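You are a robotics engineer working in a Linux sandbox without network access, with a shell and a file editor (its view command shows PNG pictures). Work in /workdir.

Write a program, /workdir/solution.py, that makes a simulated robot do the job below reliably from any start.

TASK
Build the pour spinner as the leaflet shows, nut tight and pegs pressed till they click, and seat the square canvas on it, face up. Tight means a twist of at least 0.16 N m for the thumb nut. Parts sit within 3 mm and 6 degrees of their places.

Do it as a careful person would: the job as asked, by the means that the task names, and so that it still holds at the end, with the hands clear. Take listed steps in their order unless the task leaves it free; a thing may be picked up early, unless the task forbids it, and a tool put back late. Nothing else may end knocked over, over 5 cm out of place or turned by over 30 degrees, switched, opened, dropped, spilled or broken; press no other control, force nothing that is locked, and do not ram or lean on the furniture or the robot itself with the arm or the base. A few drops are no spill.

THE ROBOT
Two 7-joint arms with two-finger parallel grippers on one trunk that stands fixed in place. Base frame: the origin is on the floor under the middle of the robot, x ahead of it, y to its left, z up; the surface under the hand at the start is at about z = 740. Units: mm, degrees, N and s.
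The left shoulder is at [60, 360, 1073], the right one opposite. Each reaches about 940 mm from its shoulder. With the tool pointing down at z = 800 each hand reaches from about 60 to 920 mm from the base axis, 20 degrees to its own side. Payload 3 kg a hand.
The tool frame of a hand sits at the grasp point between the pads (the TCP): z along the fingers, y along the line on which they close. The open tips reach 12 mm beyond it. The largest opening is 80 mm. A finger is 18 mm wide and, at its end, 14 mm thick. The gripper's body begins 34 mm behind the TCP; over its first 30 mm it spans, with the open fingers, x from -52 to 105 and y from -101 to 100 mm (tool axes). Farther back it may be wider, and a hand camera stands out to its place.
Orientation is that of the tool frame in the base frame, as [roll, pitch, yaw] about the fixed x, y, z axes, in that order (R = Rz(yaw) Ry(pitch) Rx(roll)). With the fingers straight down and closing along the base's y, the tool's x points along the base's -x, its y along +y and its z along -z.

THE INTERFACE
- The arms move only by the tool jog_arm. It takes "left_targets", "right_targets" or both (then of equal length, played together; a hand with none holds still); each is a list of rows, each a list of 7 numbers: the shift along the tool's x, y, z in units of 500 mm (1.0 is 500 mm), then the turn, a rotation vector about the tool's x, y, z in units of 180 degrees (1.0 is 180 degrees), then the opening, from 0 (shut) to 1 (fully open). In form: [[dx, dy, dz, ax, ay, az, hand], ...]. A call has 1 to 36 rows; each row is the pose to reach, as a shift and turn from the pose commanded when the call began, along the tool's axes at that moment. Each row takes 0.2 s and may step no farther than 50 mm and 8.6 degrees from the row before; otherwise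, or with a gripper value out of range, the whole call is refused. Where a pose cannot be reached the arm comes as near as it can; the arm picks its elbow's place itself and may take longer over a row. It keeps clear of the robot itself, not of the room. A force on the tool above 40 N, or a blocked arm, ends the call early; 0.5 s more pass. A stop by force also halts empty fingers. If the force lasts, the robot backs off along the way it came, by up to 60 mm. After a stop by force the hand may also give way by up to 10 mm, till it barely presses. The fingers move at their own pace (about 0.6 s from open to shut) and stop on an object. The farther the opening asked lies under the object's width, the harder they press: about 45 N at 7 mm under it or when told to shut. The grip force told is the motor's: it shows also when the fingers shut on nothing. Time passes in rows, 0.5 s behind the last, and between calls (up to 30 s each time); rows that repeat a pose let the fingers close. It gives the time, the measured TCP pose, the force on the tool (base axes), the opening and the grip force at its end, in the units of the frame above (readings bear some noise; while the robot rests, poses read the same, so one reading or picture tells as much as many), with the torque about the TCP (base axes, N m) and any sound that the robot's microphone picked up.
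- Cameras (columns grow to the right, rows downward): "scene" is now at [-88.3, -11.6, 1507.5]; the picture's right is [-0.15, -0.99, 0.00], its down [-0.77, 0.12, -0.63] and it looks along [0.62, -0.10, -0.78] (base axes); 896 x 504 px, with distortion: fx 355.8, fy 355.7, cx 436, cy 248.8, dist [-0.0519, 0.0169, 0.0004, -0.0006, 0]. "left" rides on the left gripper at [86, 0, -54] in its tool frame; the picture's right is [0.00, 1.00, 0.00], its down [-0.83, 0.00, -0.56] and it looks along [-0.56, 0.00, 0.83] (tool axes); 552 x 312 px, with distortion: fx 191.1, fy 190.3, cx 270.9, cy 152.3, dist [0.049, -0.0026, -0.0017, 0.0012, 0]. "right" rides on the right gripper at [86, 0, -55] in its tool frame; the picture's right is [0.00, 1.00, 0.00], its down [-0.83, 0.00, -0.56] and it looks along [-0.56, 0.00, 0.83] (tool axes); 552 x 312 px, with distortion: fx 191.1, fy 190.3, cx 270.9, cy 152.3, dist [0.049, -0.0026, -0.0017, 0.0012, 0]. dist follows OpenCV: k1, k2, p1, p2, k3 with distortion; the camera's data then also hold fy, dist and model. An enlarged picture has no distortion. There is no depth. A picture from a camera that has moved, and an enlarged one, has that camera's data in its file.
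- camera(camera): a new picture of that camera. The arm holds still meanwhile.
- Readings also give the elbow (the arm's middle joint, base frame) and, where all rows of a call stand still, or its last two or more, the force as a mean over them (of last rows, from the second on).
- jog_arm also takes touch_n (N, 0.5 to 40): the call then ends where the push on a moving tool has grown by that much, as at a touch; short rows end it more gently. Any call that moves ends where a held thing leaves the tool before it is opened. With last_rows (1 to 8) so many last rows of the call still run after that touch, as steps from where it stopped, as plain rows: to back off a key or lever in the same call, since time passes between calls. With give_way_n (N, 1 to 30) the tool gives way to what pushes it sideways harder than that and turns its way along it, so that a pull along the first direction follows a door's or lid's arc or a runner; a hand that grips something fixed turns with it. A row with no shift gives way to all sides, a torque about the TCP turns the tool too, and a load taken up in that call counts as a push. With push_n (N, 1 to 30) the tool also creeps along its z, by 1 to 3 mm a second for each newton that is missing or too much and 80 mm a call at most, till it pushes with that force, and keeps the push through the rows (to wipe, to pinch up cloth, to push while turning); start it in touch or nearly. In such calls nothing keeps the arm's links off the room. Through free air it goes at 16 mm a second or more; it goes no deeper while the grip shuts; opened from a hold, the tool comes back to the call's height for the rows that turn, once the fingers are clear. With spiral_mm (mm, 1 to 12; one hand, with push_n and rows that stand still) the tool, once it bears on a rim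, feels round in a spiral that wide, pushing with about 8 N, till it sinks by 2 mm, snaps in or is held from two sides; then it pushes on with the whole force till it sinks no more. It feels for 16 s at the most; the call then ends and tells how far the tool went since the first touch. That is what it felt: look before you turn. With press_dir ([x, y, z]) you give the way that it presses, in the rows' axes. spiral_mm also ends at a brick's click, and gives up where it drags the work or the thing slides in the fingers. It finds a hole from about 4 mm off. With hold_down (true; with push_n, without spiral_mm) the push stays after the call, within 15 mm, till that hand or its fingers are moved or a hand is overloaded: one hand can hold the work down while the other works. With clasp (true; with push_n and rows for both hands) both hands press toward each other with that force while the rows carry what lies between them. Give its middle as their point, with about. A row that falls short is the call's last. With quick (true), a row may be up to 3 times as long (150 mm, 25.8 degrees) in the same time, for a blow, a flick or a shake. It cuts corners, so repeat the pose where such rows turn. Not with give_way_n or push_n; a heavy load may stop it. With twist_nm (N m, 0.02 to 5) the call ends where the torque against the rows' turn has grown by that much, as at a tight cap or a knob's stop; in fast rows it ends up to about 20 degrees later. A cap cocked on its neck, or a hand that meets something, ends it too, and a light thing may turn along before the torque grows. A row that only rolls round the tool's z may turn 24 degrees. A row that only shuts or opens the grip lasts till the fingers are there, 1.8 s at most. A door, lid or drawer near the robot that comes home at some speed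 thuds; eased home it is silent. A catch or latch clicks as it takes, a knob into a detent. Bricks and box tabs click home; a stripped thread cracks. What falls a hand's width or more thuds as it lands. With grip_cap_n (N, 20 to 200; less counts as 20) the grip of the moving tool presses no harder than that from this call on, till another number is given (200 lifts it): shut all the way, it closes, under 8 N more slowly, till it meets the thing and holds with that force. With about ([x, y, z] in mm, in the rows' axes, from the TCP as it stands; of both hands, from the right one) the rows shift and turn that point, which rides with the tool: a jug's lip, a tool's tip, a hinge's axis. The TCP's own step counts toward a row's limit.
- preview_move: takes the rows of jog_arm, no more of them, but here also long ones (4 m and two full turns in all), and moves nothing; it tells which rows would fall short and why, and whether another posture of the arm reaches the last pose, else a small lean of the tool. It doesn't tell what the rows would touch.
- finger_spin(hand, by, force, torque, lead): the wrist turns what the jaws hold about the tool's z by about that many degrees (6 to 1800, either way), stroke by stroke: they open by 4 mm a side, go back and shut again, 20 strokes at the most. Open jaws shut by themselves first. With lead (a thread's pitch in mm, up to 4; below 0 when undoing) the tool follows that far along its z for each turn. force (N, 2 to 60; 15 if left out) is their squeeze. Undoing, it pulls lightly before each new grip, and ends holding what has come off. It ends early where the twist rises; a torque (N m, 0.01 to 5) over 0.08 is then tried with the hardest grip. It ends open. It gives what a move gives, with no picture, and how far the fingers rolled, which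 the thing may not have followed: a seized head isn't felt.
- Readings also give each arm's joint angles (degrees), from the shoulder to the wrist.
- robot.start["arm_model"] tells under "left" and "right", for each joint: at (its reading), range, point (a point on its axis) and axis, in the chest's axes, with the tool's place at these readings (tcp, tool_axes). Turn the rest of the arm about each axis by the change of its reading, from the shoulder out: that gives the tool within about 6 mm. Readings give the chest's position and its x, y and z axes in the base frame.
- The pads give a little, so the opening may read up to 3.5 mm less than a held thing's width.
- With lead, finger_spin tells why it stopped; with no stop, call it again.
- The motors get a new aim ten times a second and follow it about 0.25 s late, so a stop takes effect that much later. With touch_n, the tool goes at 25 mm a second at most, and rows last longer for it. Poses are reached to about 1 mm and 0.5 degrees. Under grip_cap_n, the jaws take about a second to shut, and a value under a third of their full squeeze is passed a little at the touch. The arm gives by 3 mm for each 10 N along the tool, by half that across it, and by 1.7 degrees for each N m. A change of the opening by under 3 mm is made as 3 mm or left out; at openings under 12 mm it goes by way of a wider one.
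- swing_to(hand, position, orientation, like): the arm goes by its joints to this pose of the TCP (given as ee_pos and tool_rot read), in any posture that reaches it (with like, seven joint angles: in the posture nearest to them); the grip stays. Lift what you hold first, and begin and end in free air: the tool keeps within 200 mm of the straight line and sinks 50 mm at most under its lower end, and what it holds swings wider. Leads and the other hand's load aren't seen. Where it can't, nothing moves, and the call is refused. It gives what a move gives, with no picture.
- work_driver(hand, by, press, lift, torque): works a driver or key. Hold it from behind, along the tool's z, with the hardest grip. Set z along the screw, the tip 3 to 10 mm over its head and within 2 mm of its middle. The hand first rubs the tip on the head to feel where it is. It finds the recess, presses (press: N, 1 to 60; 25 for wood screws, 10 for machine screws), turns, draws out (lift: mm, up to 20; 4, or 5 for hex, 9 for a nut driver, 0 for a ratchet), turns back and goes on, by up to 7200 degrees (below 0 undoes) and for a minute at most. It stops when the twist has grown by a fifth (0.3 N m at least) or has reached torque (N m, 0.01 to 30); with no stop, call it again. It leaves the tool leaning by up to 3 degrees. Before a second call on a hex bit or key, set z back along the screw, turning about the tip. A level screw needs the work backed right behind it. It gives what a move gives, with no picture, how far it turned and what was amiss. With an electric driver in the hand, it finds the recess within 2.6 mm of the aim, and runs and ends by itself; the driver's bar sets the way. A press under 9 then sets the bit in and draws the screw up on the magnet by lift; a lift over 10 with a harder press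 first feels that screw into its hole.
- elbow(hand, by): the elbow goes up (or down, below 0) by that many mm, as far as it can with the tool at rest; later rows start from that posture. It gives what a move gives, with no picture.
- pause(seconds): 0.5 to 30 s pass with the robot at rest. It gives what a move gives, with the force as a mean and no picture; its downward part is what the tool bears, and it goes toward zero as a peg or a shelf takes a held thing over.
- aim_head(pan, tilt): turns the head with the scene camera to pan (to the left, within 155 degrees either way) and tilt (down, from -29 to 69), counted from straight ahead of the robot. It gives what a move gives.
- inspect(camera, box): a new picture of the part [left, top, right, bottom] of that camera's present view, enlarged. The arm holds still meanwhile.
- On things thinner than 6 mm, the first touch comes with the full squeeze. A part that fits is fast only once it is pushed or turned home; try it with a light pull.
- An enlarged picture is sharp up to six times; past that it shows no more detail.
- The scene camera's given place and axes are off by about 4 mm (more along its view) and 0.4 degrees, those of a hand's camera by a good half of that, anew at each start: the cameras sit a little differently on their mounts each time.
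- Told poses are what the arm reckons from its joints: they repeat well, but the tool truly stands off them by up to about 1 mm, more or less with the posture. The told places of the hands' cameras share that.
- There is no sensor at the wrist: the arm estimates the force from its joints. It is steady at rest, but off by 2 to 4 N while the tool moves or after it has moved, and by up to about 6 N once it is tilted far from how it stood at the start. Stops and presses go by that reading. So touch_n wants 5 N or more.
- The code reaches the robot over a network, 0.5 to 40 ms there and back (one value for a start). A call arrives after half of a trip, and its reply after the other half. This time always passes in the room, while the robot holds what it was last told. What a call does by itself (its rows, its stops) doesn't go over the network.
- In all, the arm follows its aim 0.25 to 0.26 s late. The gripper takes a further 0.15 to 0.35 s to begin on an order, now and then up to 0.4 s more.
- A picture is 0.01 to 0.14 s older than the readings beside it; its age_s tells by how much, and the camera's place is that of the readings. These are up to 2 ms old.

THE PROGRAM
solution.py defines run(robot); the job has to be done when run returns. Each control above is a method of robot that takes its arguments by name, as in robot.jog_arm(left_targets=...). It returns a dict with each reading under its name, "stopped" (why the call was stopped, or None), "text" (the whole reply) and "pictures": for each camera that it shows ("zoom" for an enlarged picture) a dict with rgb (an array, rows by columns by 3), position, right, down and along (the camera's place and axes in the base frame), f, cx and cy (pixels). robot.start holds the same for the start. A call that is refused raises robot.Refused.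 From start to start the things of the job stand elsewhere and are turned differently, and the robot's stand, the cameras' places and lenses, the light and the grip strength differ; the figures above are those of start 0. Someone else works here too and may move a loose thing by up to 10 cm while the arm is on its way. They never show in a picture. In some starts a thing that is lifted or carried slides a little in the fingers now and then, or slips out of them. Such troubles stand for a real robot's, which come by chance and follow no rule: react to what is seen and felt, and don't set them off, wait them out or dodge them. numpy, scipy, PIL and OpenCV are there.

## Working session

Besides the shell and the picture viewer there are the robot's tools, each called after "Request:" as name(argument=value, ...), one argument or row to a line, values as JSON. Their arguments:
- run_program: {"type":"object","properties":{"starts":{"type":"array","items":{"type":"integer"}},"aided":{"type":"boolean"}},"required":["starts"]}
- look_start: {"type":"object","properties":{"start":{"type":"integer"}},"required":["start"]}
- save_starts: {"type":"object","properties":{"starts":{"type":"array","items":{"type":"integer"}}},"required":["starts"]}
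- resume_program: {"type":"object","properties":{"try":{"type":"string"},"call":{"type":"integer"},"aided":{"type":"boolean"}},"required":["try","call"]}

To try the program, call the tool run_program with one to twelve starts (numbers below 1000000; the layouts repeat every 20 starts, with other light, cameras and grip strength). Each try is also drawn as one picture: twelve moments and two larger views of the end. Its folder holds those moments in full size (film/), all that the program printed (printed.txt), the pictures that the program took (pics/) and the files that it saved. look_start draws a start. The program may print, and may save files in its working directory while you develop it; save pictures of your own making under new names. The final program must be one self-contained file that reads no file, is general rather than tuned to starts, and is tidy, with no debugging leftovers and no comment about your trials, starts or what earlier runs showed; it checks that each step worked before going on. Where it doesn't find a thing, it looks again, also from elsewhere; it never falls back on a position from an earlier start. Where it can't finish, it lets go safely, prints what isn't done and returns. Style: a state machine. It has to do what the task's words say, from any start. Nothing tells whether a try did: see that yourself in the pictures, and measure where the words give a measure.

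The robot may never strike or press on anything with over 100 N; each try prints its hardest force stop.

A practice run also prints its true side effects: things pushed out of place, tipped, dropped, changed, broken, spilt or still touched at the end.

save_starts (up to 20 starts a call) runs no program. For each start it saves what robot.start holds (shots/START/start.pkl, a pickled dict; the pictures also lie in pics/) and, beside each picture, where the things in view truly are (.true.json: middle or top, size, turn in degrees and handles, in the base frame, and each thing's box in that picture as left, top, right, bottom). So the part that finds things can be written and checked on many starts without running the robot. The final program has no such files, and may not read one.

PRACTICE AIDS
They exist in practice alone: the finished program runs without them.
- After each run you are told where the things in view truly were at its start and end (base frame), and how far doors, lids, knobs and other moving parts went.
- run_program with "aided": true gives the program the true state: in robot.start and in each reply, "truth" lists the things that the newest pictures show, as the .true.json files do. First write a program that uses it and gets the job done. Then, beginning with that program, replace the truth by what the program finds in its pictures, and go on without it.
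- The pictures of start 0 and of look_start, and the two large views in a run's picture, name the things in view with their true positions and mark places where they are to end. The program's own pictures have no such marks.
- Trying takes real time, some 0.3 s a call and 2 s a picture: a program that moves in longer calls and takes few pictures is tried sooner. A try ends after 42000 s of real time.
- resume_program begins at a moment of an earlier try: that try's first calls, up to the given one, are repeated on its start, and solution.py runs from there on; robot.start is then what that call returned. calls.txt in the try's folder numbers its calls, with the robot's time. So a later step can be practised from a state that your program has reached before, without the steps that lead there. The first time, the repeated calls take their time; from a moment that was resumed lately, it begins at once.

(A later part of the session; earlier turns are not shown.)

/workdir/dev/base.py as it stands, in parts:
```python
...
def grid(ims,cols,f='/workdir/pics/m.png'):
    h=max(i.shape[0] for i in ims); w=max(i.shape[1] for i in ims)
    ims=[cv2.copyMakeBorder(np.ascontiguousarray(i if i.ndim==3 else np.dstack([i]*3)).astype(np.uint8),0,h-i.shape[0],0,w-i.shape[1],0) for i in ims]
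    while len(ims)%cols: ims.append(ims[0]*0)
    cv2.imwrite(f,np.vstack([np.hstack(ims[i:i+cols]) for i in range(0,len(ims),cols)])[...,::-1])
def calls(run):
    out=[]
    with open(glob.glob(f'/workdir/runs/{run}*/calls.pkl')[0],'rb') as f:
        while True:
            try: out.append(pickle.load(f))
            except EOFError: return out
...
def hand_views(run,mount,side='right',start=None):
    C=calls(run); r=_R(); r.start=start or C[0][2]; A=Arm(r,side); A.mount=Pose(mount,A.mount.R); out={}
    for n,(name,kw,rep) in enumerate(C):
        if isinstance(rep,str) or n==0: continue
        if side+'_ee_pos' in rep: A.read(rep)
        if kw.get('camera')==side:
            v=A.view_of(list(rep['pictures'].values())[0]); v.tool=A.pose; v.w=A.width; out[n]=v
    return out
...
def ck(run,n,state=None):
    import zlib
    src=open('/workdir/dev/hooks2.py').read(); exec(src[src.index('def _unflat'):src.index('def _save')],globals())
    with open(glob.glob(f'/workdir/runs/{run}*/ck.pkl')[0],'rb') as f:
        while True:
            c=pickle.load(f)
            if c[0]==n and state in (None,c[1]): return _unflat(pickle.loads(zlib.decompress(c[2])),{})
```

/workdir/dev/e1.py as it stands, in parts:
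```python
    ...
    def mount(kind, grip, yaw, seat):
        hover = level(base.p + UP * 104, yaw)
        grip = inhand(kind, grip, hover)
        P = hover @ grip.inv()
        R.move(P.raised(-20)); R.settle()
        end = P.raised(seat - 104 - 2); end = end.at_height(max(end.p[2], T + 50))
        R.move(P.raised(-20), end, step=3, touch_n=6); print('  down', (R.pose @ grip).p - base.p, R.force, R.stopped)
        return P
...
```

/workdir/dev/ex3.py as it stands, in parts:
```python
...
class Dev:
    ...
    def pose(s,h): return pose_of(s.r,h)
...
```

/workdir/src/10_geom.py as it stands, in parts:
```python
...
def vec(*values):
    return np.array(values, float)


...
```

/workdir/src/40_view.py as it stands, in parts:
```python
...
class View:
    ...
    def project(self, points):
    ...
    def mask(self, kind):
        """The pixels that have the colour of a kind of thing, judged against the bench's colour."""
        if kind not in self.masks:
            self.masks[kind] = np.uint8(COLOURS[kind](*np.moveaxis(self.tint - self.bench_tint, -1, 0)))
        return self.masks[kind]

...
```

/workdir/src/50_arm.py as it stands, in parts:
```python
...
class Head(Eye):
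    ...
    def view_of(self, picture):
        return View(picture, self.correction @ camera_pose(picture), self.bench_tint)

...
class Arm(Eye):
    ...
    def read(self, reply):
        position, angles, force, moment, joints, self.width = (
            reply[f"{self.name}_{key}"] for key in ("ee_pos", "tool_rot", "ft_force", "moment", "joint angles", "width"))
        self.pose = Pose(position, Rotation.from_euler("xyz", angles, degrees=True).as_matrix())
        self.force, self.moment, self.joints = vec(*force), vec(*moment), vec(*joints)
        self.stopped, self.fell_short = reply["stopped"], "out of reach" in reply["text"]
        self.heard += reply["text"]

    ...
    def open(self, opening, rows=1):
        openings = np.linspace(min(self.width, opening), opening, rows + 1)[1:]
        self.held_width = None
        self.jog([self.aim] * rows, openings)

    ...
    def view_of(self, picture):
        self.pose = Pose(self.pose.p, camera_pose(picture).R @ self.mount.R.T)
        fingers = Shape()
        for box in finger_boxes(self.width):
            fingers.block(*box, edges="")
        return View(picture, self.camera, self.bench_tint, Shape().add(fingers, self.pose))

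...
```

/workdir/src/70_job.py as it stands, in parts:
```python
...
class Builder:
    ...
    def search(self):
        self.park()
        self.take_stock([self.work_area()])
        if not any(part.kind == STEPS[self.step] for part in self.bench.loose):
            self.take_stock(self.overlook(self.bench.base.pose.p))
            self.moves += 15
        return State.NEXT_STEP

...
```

Request:
run_program(
  starts=[0,1,2,3,5,6,7,8,9],
  aided=true,
)

```text
start 0: the program ran to its end; ended at 753 s after 386 calls; force stops 0; side effects: none; picture: runs/017_start0/film.png
truly, at the start (base frame, mm): thrust ring middle [392.0, 100.0, 746.0], turned 77.0 degrees; slotted hub middle [373.0, -226.0, 754.0], turned 141.0 degrees; blue spinner arm middle [567.0, 65.0, 753.0], turned -1.0 degrees; orange spinner arm middle [630.0, 115.0, 753.0], turned 3.0 degrees; square canvas middle [630.0, -332.0, 783.0], turned -93.0 degrees; thumb nut middle [488.0, -221.0, 747.0], turned -94.0 degrees; canvas peg middle [662.0, 168.0, 752.0], turned 112.0 degrees; canvas peg middle [356.0, -45.0, 752.0], turned 66.0 degrees; canvas peg middle [722.0, -133.0, 752.0], turned -120.0 degrees; canvas peg middle [461.0, -343.0, 752.0], turned 35.0 degrees; long whisk middle [635.0, 233.0, 841.0], turned -90.0 degrees; canvas rest middle [630.0, -332.0, 757.0], turned -93.0 degrees; red-tipped battery middle [635.0, 285.0, 771.0], turned -90.0 degrees; whisk holder middle [635.0, 280.0, 814.0], turned -90.0 degrees; battery cap middle [510.0, 235.0, 752.0], turned -90.0 degrees; red-tipped battery middle [635.0, 330.0, 771.0], turned -90.0 degrees
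truly, at the end (base frame, mm): thrust ring middle [610.0, -90.0, 770.0], turned 108.0 degrees; slotted hub middle [610.0, -89.0, 790.0], turned 135.0 degrees; blue spinner arm middle [610.0, -90.0, 805.0], turned 135.0 degrees; orange spinner arm middle [609.0, -90.0, 805.0], turned -135.0 degrees; square canvas middle [610.0, -90.0, 837.0], turned -90.0 degrees; thumb nut middle [610.0, -90.0, 817.0], turned 42.0 degrees; canvas peg middle [548.0, -28.0, 823.0], turned 134.0 degrees; canvas peg middle [547.0, -152.0, 823.0], turned 124.0 degrees; canvas peg middle [672.0, -28.0, 823.0], turned 117.0 degrees; canvas peg middle [672.0, -152.0, 823.0], turned 105.0 degrees; mixer arm middle [485.0, 634.0, 750.0], turned -90.0 degrees; green mixing beaker middle [510.0, 320.0, 779.0], turned -90.0 degrees; mixer stand base middle [595.0, 474.0, 764.0], turned -90.0 degrees; long whisk middle [635.0, 233.0, 841.0], turned -90.0 degrees; red-tipped battery middle [635.0, 330.0, 771.0], turned -90.0 degrees; battery cap middle [510.0, 235.0, 752.0], turned -90.0 degrees
steps done 10 cpu 32

start 1: the program ran to its end; ended at 778 s after 411 calls; force stops 0; side effects: none; picture: runs/017_start1/film.png
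truly, at the start (base frame, mm): thrust ring middle [426.0, -182.0, 746.0], turned -27.0 degrees; slotted hub middle [499.0, -421.0, 754.0], turned -130.0 degrees; blue spinner arm middle [608.0, 2.0, 753.0], turned 3.0 degrees; orange spinner arm middle [568.0, 77.0, 753.0], turned 4.0 degrees; square canvas middle [646.0, -412.0, 783.0], turned -89.0 degrees; thumb nut middle [393.0, -326.0, 747.0], turned 157.0 degrees; canvas peg middle [444.0, -33.0, 752.0], turned 119.0 degrees; canvas peg middle [350.0, 16.0, 752.0], turned 69.0 degrees; canvas peg middle [617.0, -282.0, 752.0], turned 164.0 degrees; canvas peg middle [495.0, -264.0, 752.0], turned -27.0 degrees; canvas rest middle [646.0, -412.0, 757.0], turned -89.0 degrees; long whisk middle [635.0, 183.0, 841.0], turned -90.0 degrees; battery cap middle [510.0, 185.0, 752.0], turned -90.0 degrees; spinner base middle [610.0, -140.0, 780.0], turned -90.0 degrees; green mixing beaker middle [510.0, 270.0, 779.0], turned -90.0 degrees; whisk holder middle [635.0, 230.0, 814.0], turned -90.0 degrees
truly, at the end (base frame, mm): thrust ring middle [610.0, -140.0, 770.0], turned 18.0 degrees; slotted hub middle [610.0, -139.0, 790.0], turned -45.0 degrees; blue spinner arm middle [610.0, -139.0, 805.0], turned -45.0 degrees; orange spinner arm middle [610.0, -139.0, 805.0], turned -135.0 degrees; square canvas middle [610.0, -140.0, 837.0], turned -90.0 degrees; thumb nut middle [610.0, -140.0, 817.0], turned -112.0 degrees; canvas peg middle [548.0, -77.0, 823.0], turned 155.0 degrees; canvas peg middle [672.0, -202.0, 823.0], turned 123.0 degrees; canvas peg middle [672.0, -77.0, 823.0], turned -8.0 degrees; mixer arm middle [485.0, 584.0, 750.0], turned -90.0 degrees; mixer stand base middle [595.0, 424.0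, 764.0], turned -90.0 degrees; green mixing beaker middle [510.0, 270.0, 779.0], turned -90.0 degrees; canvas rest middle [646.0, -412.0, 757.0], turned -89.0 degrees; red-tipped battery middle [635.0, 280.0, 771.0], turned -90.0 degrees
steps done 10 cpu 42

start 2: the program ran to its end; ended at 692 s after 361 calls; force stops 0; side effects: none; picture: runs/017_start2/film.png
truly, at the start (base frame, mm): thrust ring middle [456.0, 34.0, 746.0], turned 75.0 degrees; slotted hub middle [367.0, -168.0, 754.0], turned -87.0 degrees; blue spinner arm middle [606.0, 94.0, 753.0], turned 3.0 degrees; orange spinner arm middle [719.0, 148.0, 753.0], turned 0.0 degrees; square canvas middle [592.0, -260.0, 783.0], turned -87.0 degrees; thumb nut middle [587.0, 217.0, 747.0], turned 114.0 degrees; canvas peg middle [437.0, 129.0, 752.0], turned 66.0 degrees; canvas peg middle [495.0, 174.0, 752.0], turned 74.0 degrees; canvas peg middle [401.0, 26.0, 752.0], turned -34.0 degrees; canvas peg middle [501.0, -120.0, 752.0], turned 132.0 degrees; long whisk middle [635.0, 283.0, 841.0], turned -90.0 degrees; canvas rest middle [592.0, -260.0, 757.0], turned -87.0 degrees; red-tipped battery middle [635.0, 335.0, 771.0], turned -90.0 degrees; whisk holder middle [635.0, 330.0, 814.0], turned -90.0 degrees; red-tipped battery middle [635.0, 380.0, 771.0], turned -90.0 degrees; green mixing beaker middle [510.0, 370.0, 779.0], turned -90.0 degrees
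truly, at the end (base frame, mm): thrust ring middle [610.0, -40.0, 770.0], turned 122.0 degrees; slotted hub middle [610.0, -40.0, 790.0], turned -135.0 degrees; blue spinner arm middle [610.0, -41.0, 805.0], turned 135.0 degrees; orange spinner arm middle [610.0, -41.0, 805.0], turned -135.0 degrees; square canvas middle [610.0, -40.0, 837.0], turned -90.0 degrees; thumb nut middle [610.0, -40.0, 817.0], turned 140.0 degrees; canvas peg middle [673.0, -103.0, 823.0], turned 118.0 degrees; canvas peg middle [672.0, 22.0, 823.0], turned 50.0 degrees; canvas peg middle [548.0, -103.0, 823.0], turned -130.0 degrees; canvas peg middle [548.0, 21.0, 823.0], turned 136.0 degrees; green mixing beaker middle [510.0, 370.0, 779.0], turned -90.0 degrees; mixer stand base middle [595.0, 524.0, 764.0], turned -90.0 degrees; mixer arm middle [485.0, 684.0, 750.0], turned -90.0 degrees; long whisk middle [635.0, 283.0, 841.0], turned -90.0 degrees; battery cap middle [510.0, 285.0, 752.0], turned -90.0 degrees; red-tipped battery middle [635.0, 380.0, 771.0], turned -90.0 degrees
steps done 10 cpu 34

start 3: the program ran to its end; ended at 739 s after 397 calls; force stops 0; side effects: none; picture: runs/017_start3/film.png
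truly, at the start (base frame, mm): thrust ring middle [725.0, -84.0, 746.0], turned -39.0 degrees; slotted hub middle [412.0, -371.0, 754.0], turned 147.0 degrees; blue spinner arm middle [597.0, -10.0, 753.0], turned 11.0 degrees; orange spinner arm middle [701.0, 78.0, 753.0], turned -165.0 degrees; square canvas middle [606.0, -396.0, 783.0], turned -69.0 degrees; thumb nut middle [448.0, -39.0, 747.0], turned -128.0 degrees; canvas peg middle [527.0, 84.0, 752.0], turned 8.0 degrees; canvas peg middle [432.0, 81.0, 752.0], turned -125.0 degrees; canvas peg middle [484.0, -135.0, 752.0], turned 180.0 degrees; canvas peg middle [498.0, -201.0, 752.0], turned -71.0 degrees; long whisk middle [635.0, 183.0, 841.0], turned -90.0 degrees; red-tipped battery middle [635.0, 235.0, 771.0], turned -90.0 degrees; whisk holder middle [635.0, 230.0, 814.0], turned -90.0 degrees; red-tipped battery middle [635.0, 280.0, 771.0], turned -90.0 degrees; green mixing beaker middle [510.0, 270.0, 779.0], turned -90.0 degrees; battery cap middle [510.0, 185.0, 752.0], turned -90.0 degrees
truly, at the end (base frame, mm): thrust ring middle [610.0, -139.0, 770.0], turned 7.0 degrees; slotted hub middle [609.0, -139.0, 790.0], turned -134.0 degrees; blue spinner arm middle [609.0, -140.0, 805.0], turned -45.0 degrees; orange spinner arm middle [609.0, -140.0, 805.0], turned -134.0 degrees; square canvas middle [610.0, -139.0, 837.0], turned -90.0 degrees; thumb nut middle [610.0, -140.0, 817.0], turned -23.0 degrees; canvas peg middle [547.0, -202.0, 823.0], turned -135.0 degrees; canvas peg middle [547.0, -78.0, 823.0], turned -44.0 degrees; canvas peg middle [672.0, -201.0, 823.0], turned -52.0 degrees; canvas peg middle [670.0, -77.0, 823.0], turned 41.0 degrees; mixer arm middle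 [485.0, 584.0, 750.0], turned -90.0 degrees; mixer stand base middle [595.0, 425.0, 764.0], turned -90.0 degrees; green mixing beaker middle [510.0, 270.0, 779.0], turned -90.0 degrees; canvas rest middle [606.0, -396.0, 757.0], turned -69.0 degrees; red-tipped battery middle [635.0, 280.0, 771.0], turned -90.0 degrees
steps done 10 cpu 33

start 5: the program ran to its end; ended at 675 s after 355 calls; force stops 0; side effects: none; picture: runs/017_start5/film.png
truly, at the start (base frame, mm): thrust ring middle [513.0, 107.0, 746.0], turned -169.0 degrees; slotted hub middle [436.0, -265.0, 754.0], turned -165.0 degrees; blue spinner arm middle [686.0, 3.0, 753.0], turned -3.0 degrees; orange spinner arm middle [740.0, 90.0, 753.0], turned 2.0 degrees; square canvas middle [712.0, -378.0, 783.0], turned -120.0 degrees; thumb nut middle [594.0, 78.0, 747.0], turned 9.0 degrees; canvas peg middle [498.0, -124.0, 752.0], turned 50.0 degrees; canvas peg middle [522.0, -208.0, 752.0], turned 88.0 degrees; canvas peg middle [490.0, -54.0, 752.0], turned 15.0 degrees; canvas peg middle [551.0, -81.0, 752.0], turned -4.0 degrees; long whisk middle [735.0, 183.0, 841.0], turned -90.0 degrees; green mixing beaker middle [610.0, 270.0, 779.0], turned -90.0 degrees; battery cap middle [610.0, 185.0, 752.0], turned -90.0 degrees; canvas rest middle [712.0, -378.0, 757.0], turned -120.0 degrees; red-tipped battery middle [735.0, 235.0, 771.0], turned -90.0 degrees; whisk holder middle [735.0, 230.0, 814.0], turned -90.0 degrees
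truly, at the end (base frame, mm): thrust ring middle [710.0, -140.0, 770.0], turned -125.0 degrees; slotted hub middle [710.0, -139.0, 790.0], turned 136.0 degrees; blue spinner arm middle [710.0, -139.0, 805.0], turned 135.0 degrees; orange spinner arm middle [710.0, -139.0, 805.0], turned -135.0 degrees; square canvas middle [712.0, -378.0, 783.0], turned -120.0 degrees; thumb nut middle [710.0, -140.0, 817.0], turned 99.0 degrees; canvas peg middle [772.0, -202.0, 823.0], turned 116.0 degrees; canvas peg middle [648.0, -201.0, 823.0], turned 52.0 degrees; canvas peg middle [649.0, -77.0, 823.0], turned 140.0 degrees; canvas peg middle [772.0, -77.0, 823.0], turned 46.0 degrees; mixer arm middle [585.0, 584.0, 750.0], turned -90.0 degrees; green mixing beaker middle [610.0, 270.0, 779.0], turned -90.0 degrees; mixer stand base middle [695.0, 425.0, 764.0], turned -90.0 degrees
[352] take_canvas canvas: the canvas is not where it was
Not fitted: canvas. Last trouble: the canvas is not where it was.
steps done 9 cpu 32

start 6: the program ran to its end; ended at 719 s after 391 calls; force stops 0; side effects: none; picture: runs/017_start6/film.png
truly, at the start (base frame, mm): thrust ring middle [491.0, 193.0, 746.0], turned 173.0 degrees; slotted hub middle [478.0, -109.0, 754.0], turned 28.0 degrees; blue spinner arm middle [621.0, 106.0, 753.0], turned 6.0 degrees; orange spinner arm middle [344.0, -21.0, 753.0], turned 64.0 degrees; square canvas middle [590.0, -284.0, 783.0], turned -89.0 degrees; thumb nut middle [737.0, -23.0, 747.0], turned 27.0 degrees; canvas peg middle [448.0, 104.0, 752.0], turned 17.0 degrees; canvas peg middle [605.0, 180.0, 752.0], turned -99.0 degrees; canvas peg middle [602.0, 57.0, 752.0], turned 180.0 degrees; canvas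 peg middle [453.0, -312.0, 752.0], turned 132.0 degrees; canvas rest middle [590.0, -284.0, 757.0], turned -89.0 degrees; long whisk middle [635.0, 283.0, 841.0], turned -90.0 degrees; spinner base middle [610.0, -40.0, 780.0], turned -90.0 degrees; battery cap middle [510.0, 285.0, 752.0], turned -90.0 degrees; green mixing beaker middle [510.0, 370.0, 779.0], turned -90.0 degrees; red-tipped battery middle [635.0, 335.0, 771.0], turned -90.0 degrees
truly, at the end (base frame, mm): thrust ring middle [610.0, -40.0, 770.0], turned -172.0 degrees; slotted hub middle [610.0, -40.0, 790.0], turned -46.0 degrees; blue spinner arm middle [610.0, -40.0, 805.0], turned -45.0 degrees; orange spinner arm middle [610.0, -41.0, 805.0], turned 44.0 degrees; square canvas middle [610.0, -40.0, 837.0], turned -91.0 degrees; thumb nut middle [610.0, -40.0, 817.0], turned 158.0 degrees; canvas peg middle [673.0, 20.0, 823.0], turned 40.0 degrees; canvas peg middle [547.0, -101.0, 823.0], turned 43.0 degrees; canvas peg middle [548.0, 22.0, 823.0], turned 107.0 degrees; canvas peg middle [671.0, -102.0, 823.0], turned 137.0 degrees; green mixing beaker middle [510.0, 370.0, 779.0], turned -90.0 degrees; mixer stand base middle [595.0, 524.0, 764.0], turned -90.0 degrees; mixer arm middle [485.0, 684.0, 750.0], turned -90.0 degrees; long whisk middle [635.0, 283.0, 841.0], turned -90.0 degrees; battery cap middle [510.0, 285.0, 752.0], turned -90.0 degrees; red-tipped battery middle [635.0, 380.0, 771.0], turned -90.0 degrees
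steps done 10 cpu 34

start 7: the program ran to its end; ended at 834 s after 440 calls; force stops 0; side effects: none; picture: runs/017_start7/film.png
truly, at the start (base frame, mm): thrust ring middle [393.0, -126.0, 746.0], turned 87.0 degrees; slotted hub middle [426.0, 4.0, 754.0], turned 142.0 degrees; blue spinner arm middle [628.0, 9.0, 753.0], turned -4.0 degrees; orange spinner arm middle [684.0, 97.0, 753.0], turned 6.0 degrees; square canvas middle [625.0, -398.0, 783.0], turned -74.0 degrees; thumb nut middle [667.0, -254.0, 747.0], turned 140.0 degrees; canvas peg middle [452.0, -199.0, 752.0], turned 43.0 degrees; canvas peg middle [336.0, 41.0, 752.0], turned 83.0 degrees; canvas peg middle [530.0, -288.0, 752.0], turned 151.0 degrees; canvas peg middle [386.0, -210.0, 752.0], turned -160.0 degrees; long whisk middle [635.0, 183.0, 841.0], turned -90.0 degrees; spinner base middle [610.0, -140.0, 780.0], turned -90.0 degrees; whisk holder middle [635.0, 230.0, 814.0], turned -90.0 degrees; red-tipped battery middle [635.0, 235.0, 771.0], turned -90.0 degrees; spinner leaflet middle [877.0, -165.0, 873.0], turned -91.0 degrees; canvas rest middle [625.0, -398.0, 757.0], turned -74.0 degrees
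truly, at the end (base frame, mm): thrust ring middle [610.0, -139.0, 770.0], turned 132.0 degrees; slotted hub middle [610.0, -139.0, 790.0], turned 135.0 degrees; blue spinner arm middle [610.0, -140.0, 805.0], turned -45.0 degrees; orange spinner arm middle [610.0, -140.0, 805.0], turned 45.0 degrees; square canvas middle [610.0, -139.0, 837.0], turned -90.0 degrees; canvas peg middle [672.0, -202.0, 823.0], turned -159.0 degrees; canvas peg middle [548.0, -78.0, 823.0], turned 130.0 degrees; canvas peg middle [672.0, -78.0, 823.0], turned 104.0 degrees; canvas peg middle [548.0, -202.0, 823.0], turned 39.0 degrees; mixer arm middle [485.0, 584.0, 750.0], turned -90.0 degrees; mixer stand base middle [595.0, 425.0, 764.0], turned -90.0 degrees; green mixing beaker middle [510.0, 270.0, 779.0], turned -90.0 degrees; canvas rest middle [624.0, -398.0, 757.0], turned -74.0 degrees; red-tipped battery middle [635.0, 280.0, 771.0], turned -90.0 degrees
steps done 10 cpu 40

start 8: the program ran to its end; ended at 813 s after 423 calls; force stops 0; side effects: none; picture: runs/017_start8/film.png
truly, at the start (base frame, mm): thrust ring middle [728.0, -16.0, 746.0], turned 30.0 degrees; slotted hub middle [368.0, -46.0, 754.0], turned -113.0 degrees; blue spinner arm middle [617.0, 84.0, 753.0], turned -4.0 degrees; orange spinner arm middle [421.0, 117.0, 753.0], turned 110.0 degrees; square canvas middle [602.0, -269.0, 783.0], turned -112.0 degrees; thumb nut middle [586.0, 219.0, 747.0], turned -123.0 degrees; canvas peg middle [435.0, -103.0, 752.0], turned -89.0 degrees; canvas peg middle [665.0, 139.0, 752.0], turned -74.0 degrees; canvas peg middle [708.0, -108.0, 752.0], turned -90.0 degrees; canvas peg middle [487.0, -81.0, 752.0], turned -35.0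 degrees; long whisk middle [635.0, 283.0, 841.0], turned -90.0 degrees; canvas rest middle [602.0, -269.0, 757.0], turned -112.0 degrees; spinner base middle [610.0, -40.0, 780.0], turned -90.0 degrees; battery cap middle [510.0, 285.0, 752.0], turned -90.0 degrees; whisk holder middle [635.0, 330.0, 814.0], turned -90.0 degrees; red-tipped battery middle [635.0, 335.0, 771.0], turned -90.0 degrees
truly, at the end (base frame, mm): thrust ring middle [610.0, -40.0, 770.0], turned 90.0 degrees; slotted hub middle [610.0, -40.0, 790.0], turned -135.0 degrees; blue spinner arm middle [610.0, -40.0, 805.0], turned 135.0 degrees; orange spinner arm middle [609.0, -40.0, 805.0], turned 45.0 degrees; square canvas middle [610.0, -40.0, 837.0], turned -90.0 degrees; thumb nut middle [610.0, -40.0, 817.0], turned -43.0 degrees; canvas peg middle [547.0, 22.0, 823.0], turned -2.0 degrees; canvas peg middle [548.0, -103.0, 823.0], turned 24.0 degrees; canvas peg middle [671.0, 22.0, 823.0], turned 57.0 degrees; canvas peg middle [672.0, -102.0, 823.0], turned -39.0 degrees; green mixing beaker middle [510.0, 370.0, 779.0], turned -90.0 degrees; mixer stand base middle [595.0, 525.0, 764.0], turned -90.0 degrees; mixer arm middle [485.0, 684.0, 750.0], turned -90.0 degrees; long whisk middle [635.0, 283.0, 841.0], turned -90.0 degrees; battery cap middle [510.0, 285.0, 752.0], turned -90.0 degrees; red-tipped battery middle [635.0, 380.0, 771.0], turned -90.0 degrees
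steps done 10 cpu 47

start 9: the program ran to its end; ended at 314 s after 171 calls; force stops 0; side effects: none; picture: runs/017_start9/film.png
truly, at the start (base frame, mm): thrust ring middle [485.0, -205.0, 746.0], turned -84.0 degrees; slotted hub middle [486.0, 1.0, 754.0], turned -72.0 degrees; blue spinner arm middle [570.0, 98.0, 753.0], turned 3.0 degrees; orange spinner arm middle [629.0, 197.0, 753.0], turned -1.0 degrees; square canvas middle [624.0, -311.0, 783.0], turned -70.0 degrees; thumb nut middle [406.0, 107.0, 747.0], turned -178.0 degrees; canvas peg middle [364.0, 52.0, 752.0], turned -39.0 degrees; canvas peg middle [382.0, 162.0, 752.0], turned 150.0 degrees; canvas peg middle [549.0, -160.0, 752.0], turned -76.0 degrees; canvas peg middle [488.0, -93.0, 752.0], turned -72.0 degrees; long whisk middle [635.0, 283.0, 841.0], turned -90.0 degrees; canvas rest middle [624.0, -311.0, 757.0], turned -70.0 degrees; spinner leaflet middle [859.0, -3.0, 873.0], turned -88.0 degrees; whisk holder middle [635.0, 330.0, 814.0], turned -90.0 degrees; red-tipped battery middle [635.0, 335.0, 771.0], turned -90.0 degrees; spinner base middle [610.0, -40.0, 780.0], turned -90.0 degrees
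truly, at the end (base frame, mm): thrust ring middle [610.0, -40.0, 770.0], turned -25.0 degrees; slotted hub middle [486.0, 1.0, 754.0], turned -72.0 degrees; blue spinner arm middle [570.0, 98.0, 753.0], turned 3.0 degrees; orange spinner arm middle [629.0, 197.0, 753.0], turned -1.0 degrees; square canvas middle [624.0, -311.0, 783.0], turned -70.0 degrees; thumb nut middle [406.0, 107.0, 747.0], turned -178.0 degrees; canvas peg middle [364.0, 52.0, 752.0], turned -39.0 degrees; canvas peg middle [382.0, 162.0, 752.0], turned 150.0 degrees; canvas peg middle [549.0, -160.0, 752.0], turned -76.0 degrees; canvas peg middle [488.0, -93.0, 752.0], turned -72.0 degrees; green mixing beaker middle [510.0, 370.0, 779.0], turned -90.0 degrees; mixer stand base middle [595.0, 525.0, 764.0], turned -90.0 degrees; mixer arm middle [485.0, 684.0, 750.0], turned -90.0 degrees; long whisk middle [635.0, 283.0, 841.0], turned -90.0 degrees; battery cap middle [510.0, 285.0, 752.0], turned -90.0 degrees; red-tipped battery middle [635.0, 380.0, 771.0], turned -90.0 degrees
Not fitted: hub, blue arm, orange arm, nut, peg, peg, peg, peg, canvas. Last trouble: None.
steps done 1 cpu 27
```

```bash
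cd /workdir; grep canvas runs/017_start5/dev.txt | cut -c1-170; grep -n "hub" runs/017_start9/dev.txt | head -14 | cut -c1-170; cat > dev/sm.py <<'EOF'
# sm.py RUN : compact state sequence and lowest scores per start
import sys,glob,re
ab=dict(survey='SV',next_step='',search='SEARCH',approach='a',grasp='g',set_down='d',offer='o',insert='i',screw_down='s',press_home='p',let_go='',check='c',recover='REC',finish='F')
for d in sorted(glob.glob(f'/workdir/runs/{sys.argv[1]}*')):
    out=[];last=None;low={}
    for l in open(d+'/dev.txt'):
        m=re.match(r'\[(\d+)\] == (\w+) ?([a-z ]*)',l)
        if m:
            k=m[3].strip(); s=ab.get(m[2],m[2].upper()[:4])
            if s and k!=last and m[2] not in('search','recover'): out.append(' '+k[:4]+':'); last=k
            out.append(s+(f'@{m[1]}' if s in('SEARCH','REC') else '')+(',' if s=='c' else ''))
        if 'lower_to' in l: out.append('.')
        m=re.search(r'refine (\w+) ([a-z ]*?) ?s=([\d.]+)',l)
        if m: low[m[1]+' '+m[2]]=min(low.get(m[1]+' '+m[2],1),float(m[3]))
    print(d.split('_')[-1],''.join(out)[:420]); print('    ',{k:v for k,v in low.items() if v<0.72 and not k.startswith(('take_c','seat_c'))}, [l.split()[0]+l.split('heard')[1].strip() for l in open(d+'/trace.txt') if 'heard' in l and 'heard: snap' not in l])
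EOF
python3 dev/sm.py 017
```

```text
[30]    refine find_flat canvas s=0.65 at [ 727.2 -391.8  775.7] d=[ 3.17 -3.79  0.02] r=[ 0.  -0.  -0.2]
[30]    refine survey canvas s=0.40 at [ 727.8 -390.5  775.7] d=[0.6  1.29 0.06] r=[ 0.  -0.   0.4]
[345] == take_canvas canvas 
[352]    refine measure_canvas canvas s=0.50 at [ 729.  -389.4  775.6] d=[ 1.24  1.08 -0.08] r=[-0.   0.  -0.6]
[352] TROUBLE the canvas is not where it was
[352] == recover canvas 
[352] == finish canvas 
12:[30]    find_parts hub 0.86 [485.  -0. 755.] t0
36:[47] == approach hub [484.67  -0.25 740.44] rv[-0.   0.  18.1]
38:[50]    find_parts hub 
39:[50] == search hub 
40:[53]    find_parts hub 0.86 [485.  -0. 755.] t0
45:[53] == next_step hub 
47:[53] == approach hub [484.69  -0.17 740.44] rv[-0.  0. 18.]
49:[56]    find_parts hub 
50:[56] == search hub 
51:[60]    find_parts hub 0.87 [485.  -0. 755.] t0
56:[60] == next_step hub 
58:[60] == approach hub [484.89  -0.48 740.43] rv[-0.   0.  18.2]
60:[63]    find_parts hub 
61:[63] == search hub 
start0  :SV ring:agoi.c, hub:agoi.c, peg:aSEARCH@67aagd blue:agoi.c, oran:agoi..c, nut:agoi.sc, peg:agdagoi.pc,agdagoi.pc,agdagoi.oi.pc,agdagoi.pc, canv:TAKESEATCHECF
     {} []
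start1  :SV ring:agoi.c, hub:agoi.c, peg:aagdagd blue:agoi.c, oran:agoi.c, nut:agoi.sc, peg:agoi.oi.pc,agdagoi.pc,agdagoi.oi.oi.pc,agdagoi.oi.pc, canv:TAKESEATCHECF
     {'survey canvas': 0.69, 'measure_cross ': 0.37} []
start2  :SV ring:agoi.c, hub:agoi.c, peg:aagd blue:agoi.c, oran:agoi.c, nut:aagdagoi.sc, peg:agdagoi.pc,agdagoi.pc,agdagoi.pc,agdagoi.pc, canv:TAKESEATCHECF
     {} []
start3  :SV ring:agoi.c, hub:agoi.c, peg:agd blue:agoi.c, oran:agdagoi.c, nut:agoi.sc, peg:agdagoi.oi.pc,agdagoi.oi.pc,aagdagoi.pc,agdagdagoi.pc, canv:TAKESEATCHECF
     {} []
start5  :SV ring:agoi.c, hub:agoi.c, blue:agoi.c, oran:agoi.c, nut:agoi.sc, peg:agdagoi.pc,aagdagoi.pc,agdagoi.oi.pc,aSEARCH@286agdagdagoi.pc, canv:TAKEREC@352F
     {'find_flat canvas': 0.65, 'survey canvas': 0.4, 'measure_cross ': 0.68, 'measure_canvas canvas': 0.5} []
start6  :SV ring:agoi.c, hub:agoi.c, nut:agd peg:agd blue:agoi.c, oran:agoi.c, nut:agoi.sc, peg:agdagoi.pc,agdagoi.pc,agdagdagoi.oi.pc,agdagdagoi.pc, canv:TAKESEATCHECF
     {'find_flat canvas': 0.53, 'survey canvas': 0.7} []
start7  :SV ring:agoi.c, hub:aSEARCH@51agoi.c, nut:agd peg:agd blue:agoi.c, oran:agdagoi.c, nut:agoi.sc, peg:agdagoi.oi.pc,agdagoi.pc,agdagoi.oi.oi.oi.pc,aagdagoi.pc, canv:TAKESEATCHECF
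     {} []
start8  :SV ring:agoi.c, hub:agoi.c, peg:aagdagdagd blue:agoi.c, oran:agoi..c, nut:agdagoi.sc, peg:agoi.oi.oi.pc,agoi.oi.pc,agdagoi.pc,agdagdagoi.pc, canv:TAKESEATCHECF
     {'measure_cross ': 0.36, 'measure_pin blue arm': 0.61} []
start9  :SV ring:agoi.c, hub:aSEARCH@50aSEARCH@56aSEARCH@63aSEARCH@69aSEARCH@75aSEARCH@81aSEARCH@87aSEARCH@93aSEARCH@99aSEARCH@105aSEARCH@111aSEARCH@117aSEARCH@123aSEARCH@129aSEARCH@135aSEARCH@141aSEARCH@147aSEARCH@154aSEARCH@160aSEARCH@166F
     {'find_flat canvas': 0.65} []
```

```bash
cd /workdir && for s in "0 67" "5 286" "7 51"; do set -- $s; grep -A5 -B4 "^\[$2\] == search" runs/017_start$1/dev.txt | cut -c1-170 | grep -e approach -e "find_parts [ph]"; echo; done; for d in runs/017*; do echo -n "${d#*_} "; grep "refine fit_from" $d/dev.txt | sed -E 's/.*fit_from ([a-z]+).* s=([0-9.]+).*d=\[([^]]*)\].*/\1 \2 \3/' | awk '{printf "%s %.2f/%.1f, ", substr($1,1,1), $2, sqrt($3*$3+$4*$4)}'; echo; grep "refine seat_canvas" $d/dev.txt | cut -c34-150; done
```

```text
[64] == approach peg [ 713.26 -147.07  752.93] rv[-47.3  80.7  47.3]
[67]    find_parts peg 
[72]    find_parts peg 0.95 [661. 167. 753.] t90 | 0.91 [ 664. -189.  753.] t90 | 0.91 [ 460. -344.  753.] t90 | 0.90 [354. -45. 753.] t90

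[283] == approach peg [ 502.39 -114.3   752.64] rv[ 96.8  46.3 -96.8]
[286]    find_parts peg 
[290]    find_parts peg 0.90 [ 589. -152.  753.] t90 | 0.71 [ 722. -223.  755.] t0 | 0.71 [861. -84. 753.] t90 | 0.65 [719. -85. 755.] t0
[290] == approach peg [ 593.54 -165.67  752.64] rv[-82.3  59.8  82.3]

[48] == approach hub [424.     4.95 740.68] rv[-0.  -0.  51.5]
[51]    find_parts hub 
[55]    find_parts hub 0.87 [371. -23. 755.] t0
[55]    find_parts peg 0.94 [ 383. -209.  753.] t90 | 0.91 [ 449. -199.  753.] t90 | 0.91 [ 527. -289.  753.] t90 | 0.88 [334.  43. 753.] t90

start0 r 0.98/0.4, h 0.81/0.7, b 0.92/0.2, o 0.97/0.5, n 0.99/0.1, p 0.92/0.3, p 0.95/0.1, p 0.96/0.3, p 0.93/0.0, p 0.92/0.5, 
s s=0.75 at [611.3 -82.  860.6] d=[ 0.45  7.17 -1.36] r=[-0.1 -0.4 -0.1]
start1 r 0.97/0.5, h 0.84/0.4, b 0.89/0.6, o 0.89/0.6, n 0.89/0.4, p 0.95/0.5, p 0.96/0.1, p 0.96/0.4, p 0.97/0.3, p 0.96/0.0, p 0.96/0.0, p 0.88/0.4, p 0.90/0.1, 
s s=0.66 at [ 611.3 -133.5  854.4] d=[ 0.69  6.43 -0.3 ] r=[-0.1 -0.3 -0.4]
start2 r 0.99/0.3, h 0.91/0.2, b 0.95/0.3, o 0.94/0.3, n 0.99/0.3, p 0.96/0.4, p 0.91/0.4, p 0.96/0.3, p 0.94/0.4, 
s s=0.70 at [610.9 -35.1 863.6] d=[ 0.69  3.58 -0.47] r=[-0.1 -0.8 -0. ]
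start3 r 0.99/0.7, h 0.90/0.2, b 0.89/0.1, o 0.89/0.5, n 0.94/0.2, p 0.96/0.5, p 0.95/0.1, p 0.90/0.4, p 0.90/0.1, p 0.96/0.1, p 0.90/0.4, 
s s=0.61 at [ 612.3 -136.   861.4] d=[ 1.43  3.76 -0.57] r=[-0.   0.3  0.3]
start5 r 0.97/0.2, h 0.87/0.5, b 0.94/0.5, o 0.96/0.3, n 0.99/0.4, p 0.94/1.2, p 0.96/0.1, p 0.94/0.1, p 0.95/0.0, p 0.98/0.3, 
start6 r 0.97/0.8, h 0.89/0.3, b 0.97/0.7, o 0.85/0.2, n 0.94/0.2, p 0.96/0.4, p 0.92/0.2, p 0.94/0.1, p 0.97/0.0, p 0.95/0.4, 
s s=0.69 at [611.5 -36.1 861.4] d=[ 1.05  4.07 -0.69] r=[ 0.4  0.9 -0.2]
start7 r 0.99/0.2, h 0.90/0.7, b 0.93/0.1, o 0.96/0.5, n 0.98/0.3, p 0.73/1.5, p 0.95/0.0, p 0.98/0.4, p 0.98/0.6, p 0.96/0.1, p 0.96/0.0, p 0.98/0.0, p 0.94/0.2, 
s s=0.75 at [ 610.6 -134.9  854.6] d=[ 0.89  4.66 -0.01] r=[-0.1 -0.7 -0.5]
start8 r 0.96/0.1, h 0.90/0.3, b 0.95/0.3, o 0.83/0.2, n 0.96/0.3, p 0.98/0.4, p 0.97/0.0, p 0.93/0.0, p 0.95/0.8, p 0.88/0.1, p 0.99/0.5, p 0.94/0.6, 
s s=0.82 at [608.3 -34.8 862.5] d=[-0.86  5.22 -0.84] r=[-0.  -0.3  0.4]
start9 r 0.97/0.3, 
```

```bash
cd /workdir && grep -B2 -A8 "fit_from peg s=0.73" runs/017_start7/dev.txt | cut -c1-150; cat > dev/a6.py <<'EOF'
exec(open('/workdir/dev/base.py').read())
b=ck('017_start9',50); v=hand_views('017_start9',b.fitter.mount.p)[50]; v.bench_tint=b.fitter.bench_tint
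u=v.project(b.part.pose((16,0,16))).astype(int); print((v.tint-v.bench_tint)[u[1]-3:u[1]+3,u[0]-3:u[0]+3].mean((0,1)),(v.tint-v.bench_tint)[20:60,20:60].mean((0,1)))
ims=[v.rgb,v.mask('hub')*255]
b=ck('017_start5',30); C=calls('017_start5'); v=b.head.view_of(C[30][2]['pictures']['zoom'])
print(v.rgb.shape)
ims+=[cv2.resize(x,(552,310),interpolation=cv2.INTER_AREA) for x in (v.rgb,v.mask('canvas')*255+v.mask('bench')*80)]
u=v.project(vec(712,-378,791)).astype(int); print((v.tint-v.bench_tint)[u[1]-3:u[1]+3,u[0]-3:u[0]+3].mean((0,1)),v.rgb[u[1],u[0]])
grid(ims,2)
EOF
python3 dev/a6.py
```

```text
[197] == offer peg 
[200]    refine measure_cross  s=0.88 at [ 610.3 -139.7  739.7] d=[ 0.1   0.05 -0.96] r=[0.3 0.  0.1]
[203]    refine fit_from peg s=0.73 at [670.9 -77.6 840.2] d=[-0.99 -1.17 -0.  ] r=[ 0. -0.  0.]
[203]    measure_grip True [ 0.45 -0.01 15.65] rv[  23.5 -178.2   -0. ]
[203]    refine measure_pin orange arm s=0.92 at [ 609.8 -140.4  792.7] d=[-0.36 -0.65 -0.  ] r=[-0.  0. -0.]
[203] == insert peg 
[208]    home_in miss [-0.31  0.03 -0.57]
[209]    lower_to 70.6 off [-0.52 -0.05]
[211] == offer peg 
[214]    refine measure_cross  s=0.88 at [ 610.1 -139.7  739.7] d=[-0.1   0.08 -0.98] r=[ 0.1 -0.  -0.1]
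[217]    refine fit_from peg s=0.95 at [671.2 -76.1 840.5] d=[ 0.02 -0.02  0.  ] r=[ 0.  0. -0.]
[-0.14 -0.04 -0.06] [-0.01  0.03 -0.04]
(506, 896, 3)
[-0.12  0.08  0.54] [162 162 166]
```

View /workdir/pics/m.png

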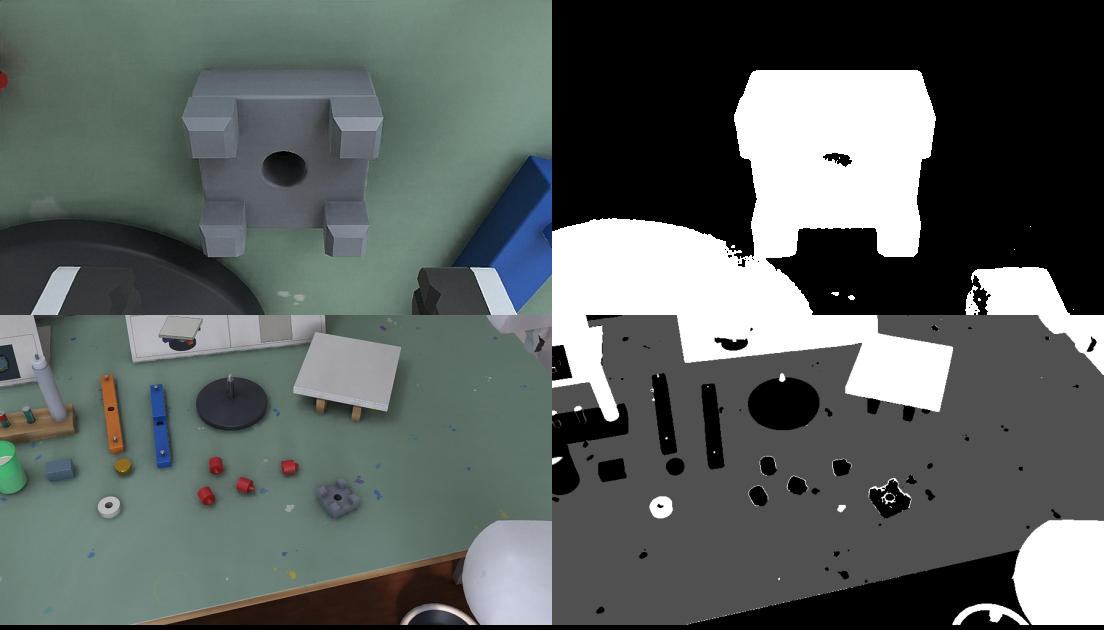

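```bash
cd /workdir && for s in 0 1 2 3 5 6 7 8 9; do echo -n "$s: "; grep -e "find_flat" -e "refine survey [bc]" runs/017_start$s/dev.txt | sed -E 's/.*refine [a-z_]+ ([a-z]+) s=([0-9.]+) at (\[[^]]*\]) d=(\[[^]]*\]).*/\1 \2 \3/' | tr -s ' ' | tr '\n' ';'; echo; done; grep "^\[30\].*find_parts" runs/017_start5/dev.txt | cut -c1-120
```

```text
0: base 0.82 [615.6 -94.3 740. ];base 0.84 [610.8 -90.1 740. ];canvas 0.88 [ 628.9 -333. 775.9];canvas 0.85 [ 630. -332.8 776. ];
1: base 0.87 [ 609.9 -136.6 740. ];base 0.84 [ 610.5 -142.5 740. ];canvas 0.94 [ 648.5 -413.1 776.1];canvas 0.69 [ 645.4 -413.5 776.2];
2: base 0.79 [616.7 -40.1 740. ];base 0.86 [610.6 -41.5 740. ];canvas 0.85 [ 588.1 -262.3 775.8];canvas 0.75 [ 590.7 -261.2 775.7];
3: base 0.89 [ 603.5 -145.8 740. ];base 0.85 [ 610.6 -141.5 740. ];canvas 0.91 [ 603.8 -396.7 776. ];canvas 0.89 [ 605.7 -397.4 775.8];
5: base 0.82 [ 719.1 -144.2 740. ];base 0.84 [ 709.8 -141.7 740. ];canvas 0.65 [ 727.2 -391.8 775.7];canvas 0.40 [ 727.8 -390.5 775.7];
6: base 0.79 [605.5 -38.8 740. ];base 0.85 [609.7 -41.5 740. ];canvas 0.53 [ 588.2 -281.9 775.9];canvas 0.70 [ 588.2 -284.5 775.7];
7: base 0.88 [ 612.4 -139.6 740. ];base 0.83 [ 610.4 -140.8 740. ];canvas 0.96 [ 621. -398.5 775.7];canvas 0.79 [ 623.6 -397.8 775.6];
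8: base 0.89 [619. -46.4 740. ];base 0.83 [610.2 -42.6 740. ];canvas 1.00 [ 599.8 -269.5 775.3];canvas 0.88 [ 600.3 -270.4 775.4];
9: base 0.83 [602.9 -34. 740. ];base 0.87 [608.9 -41.8 740. ];canvas 0.65 [ 622.9 -310. 775.4];canvas 0.75 [ 622.5 -311.9 775.5];
[30]    find_parts ring 0.95 [507. 107. 747.] t0
[30]    find_parts hub 0.86 [ 431. -267.  755.] t0
[30]    find_parts blue arm 0.89 [682.   2. 754.] t0
[30]    find_parts orange arm 0.86 [737.  90. 754.] t0
[30]    find_parts nut 0.95 [589.  78. 748.] t0
[30]    find_parts peg 0.94 [ 493. -126.  753.] t90 | 0.93 [546. -82. 753.] t90 | 0.90 [493. -53. 753.] t90 | 0.89 [ 518
```

```bash
cd /workdir; for d in runs/017*; do echo -n "${d#*_} "; grep -A2 "== insert nut" $d/dev.txt | grep lower | awk '{printf "%s %s ",$1,$3}'; grep finger_spin $d/trace.txt | sed -E 's/^([0-9]+).*\} \[[^,]*, [^,]*, ([0-9.]+)\].*rolled: ([0-9]+).* strokes: ([0-9]+)(.*)/\2 \3 \4\5/' | sed 's/| stopped: the twist at the wrist rose to the torque asked for/TQ/' | tr '\n' ';'; grep "refine check nut" $d/dev.txt | sed -E 's/.*(s=[0-9.]+).*(d=\[[^]]*\]).*/\1 \2/'; done; grep -h -A3 "== insert peg" runs/017*/dev.txt | grep -e miss -e lower | sed -E 's/^\[[0-9]+\] +//; s/home_in miss//; s/lower_to//' | paste - - | tr -d '[]' | awk '{printf "%s(%.1f,%.1f) ", $4,$1,$2}' | tr ' ' '\n' | sort | tr '\n' ' '
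```

```text
start0 [152] 77.5 828.4 1140 7;824.6 1056 9 TQ;s=0.92 d=[-0.12  0.11 -0.57]
start1 [158] 77.2 827.3 1150 7;824.9 880 6;825.6 113 3 TQ;s=0.73 d=[-0.05  0.07 -1.99]
start2 [155] 77.5 828.2 1130 7;826.1 1030 8 TQ;s=0.92 d=[-0.05 -0.03 -0.9 ]
start3 [146] 77.4 828.7 1150 7;825.8 880 6;825.9 114 3 TQ;s=0.80 d=[-0.09  0.07 -1.82]
start5 [129] 77.2 828.4 1140 7;825.5 989 8 TQ;s=0.84 d=[-0.18 -0.04 -0.61]
start6 [145] 77.7 828.4 1130 7;826.5 1005 8 TQ;s=0.84 d=[-0.23  0.19 -0.62]
start7 [163] 77.6 829.9 1150 7;826.8 880 6;826.8 113 3 TQ;s=0.85 d=[-0.05 -0.03 -0.84]
start8 [185] 77.4 828.2 1130 7;824.6 1005 8 TQ;s=0.91 d=[ 0.03 -0.02 -0.16]
start9 68.1(-0.2,-0.1) 68.6(-0.1,0.1) 68.6(-0.1,0.1) 68.8(0.4,0.2) 68.9(-0.1,-0.0) 68.9(0.0,-0.0) 69.0(-0.0,-0.0) 69.0(-0.0,0.1) 69.0(-0.2,0.0) 69.0(0.0,-0.0) 69.1(-0.1,0.3) 69.1(-0.2,0.1) 69.1(0.1,0.0) 69.2(-0.1,-0.0) 69.2(-0.2,0.1) 69.3(-0.0,0.1) 69.3(-0.7,-0.1) 69.3(0.1,-0.1) 69.4(-0.1,-0.1) 69.5(-0.2,-0.5) 69.7(-0.0,-0.0) 69.8(-0.0,-0.2) 69.8(0.1,-0.0) 69.9(-0.0,0.1) 69.9(-0.1,-0.1) 69.9(0.6,-0.2) 70.0(-0.1,-0.1) 70.1(0.3,-0.3) 70.2(-0.0,0.0) 70.2(0.1,0.0) 70.2(0.6,-0.5) 70.3(-0.3,0.2) 70.3(0.2,0.0) 70.4(0.2,0.0) 70.5(-0.3,-0.4) 70.5(0.0,0.3) 70.6(-0.3,0.0) 70.6(-0.7,-0.1) 70.8(0.0,0.0) 71.3(-0.1,0.1) 71.7(-0.3,0.3) 71.8(-0.1,-0.1) 71.9(0.0,-0.2) 72.2(-0.3,-0.4) 72.4(0.1,0.0) 72.7(0.0,0.0) 72.8(-0.0,-0.1) 73.5(0.1,-0.0) 
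```

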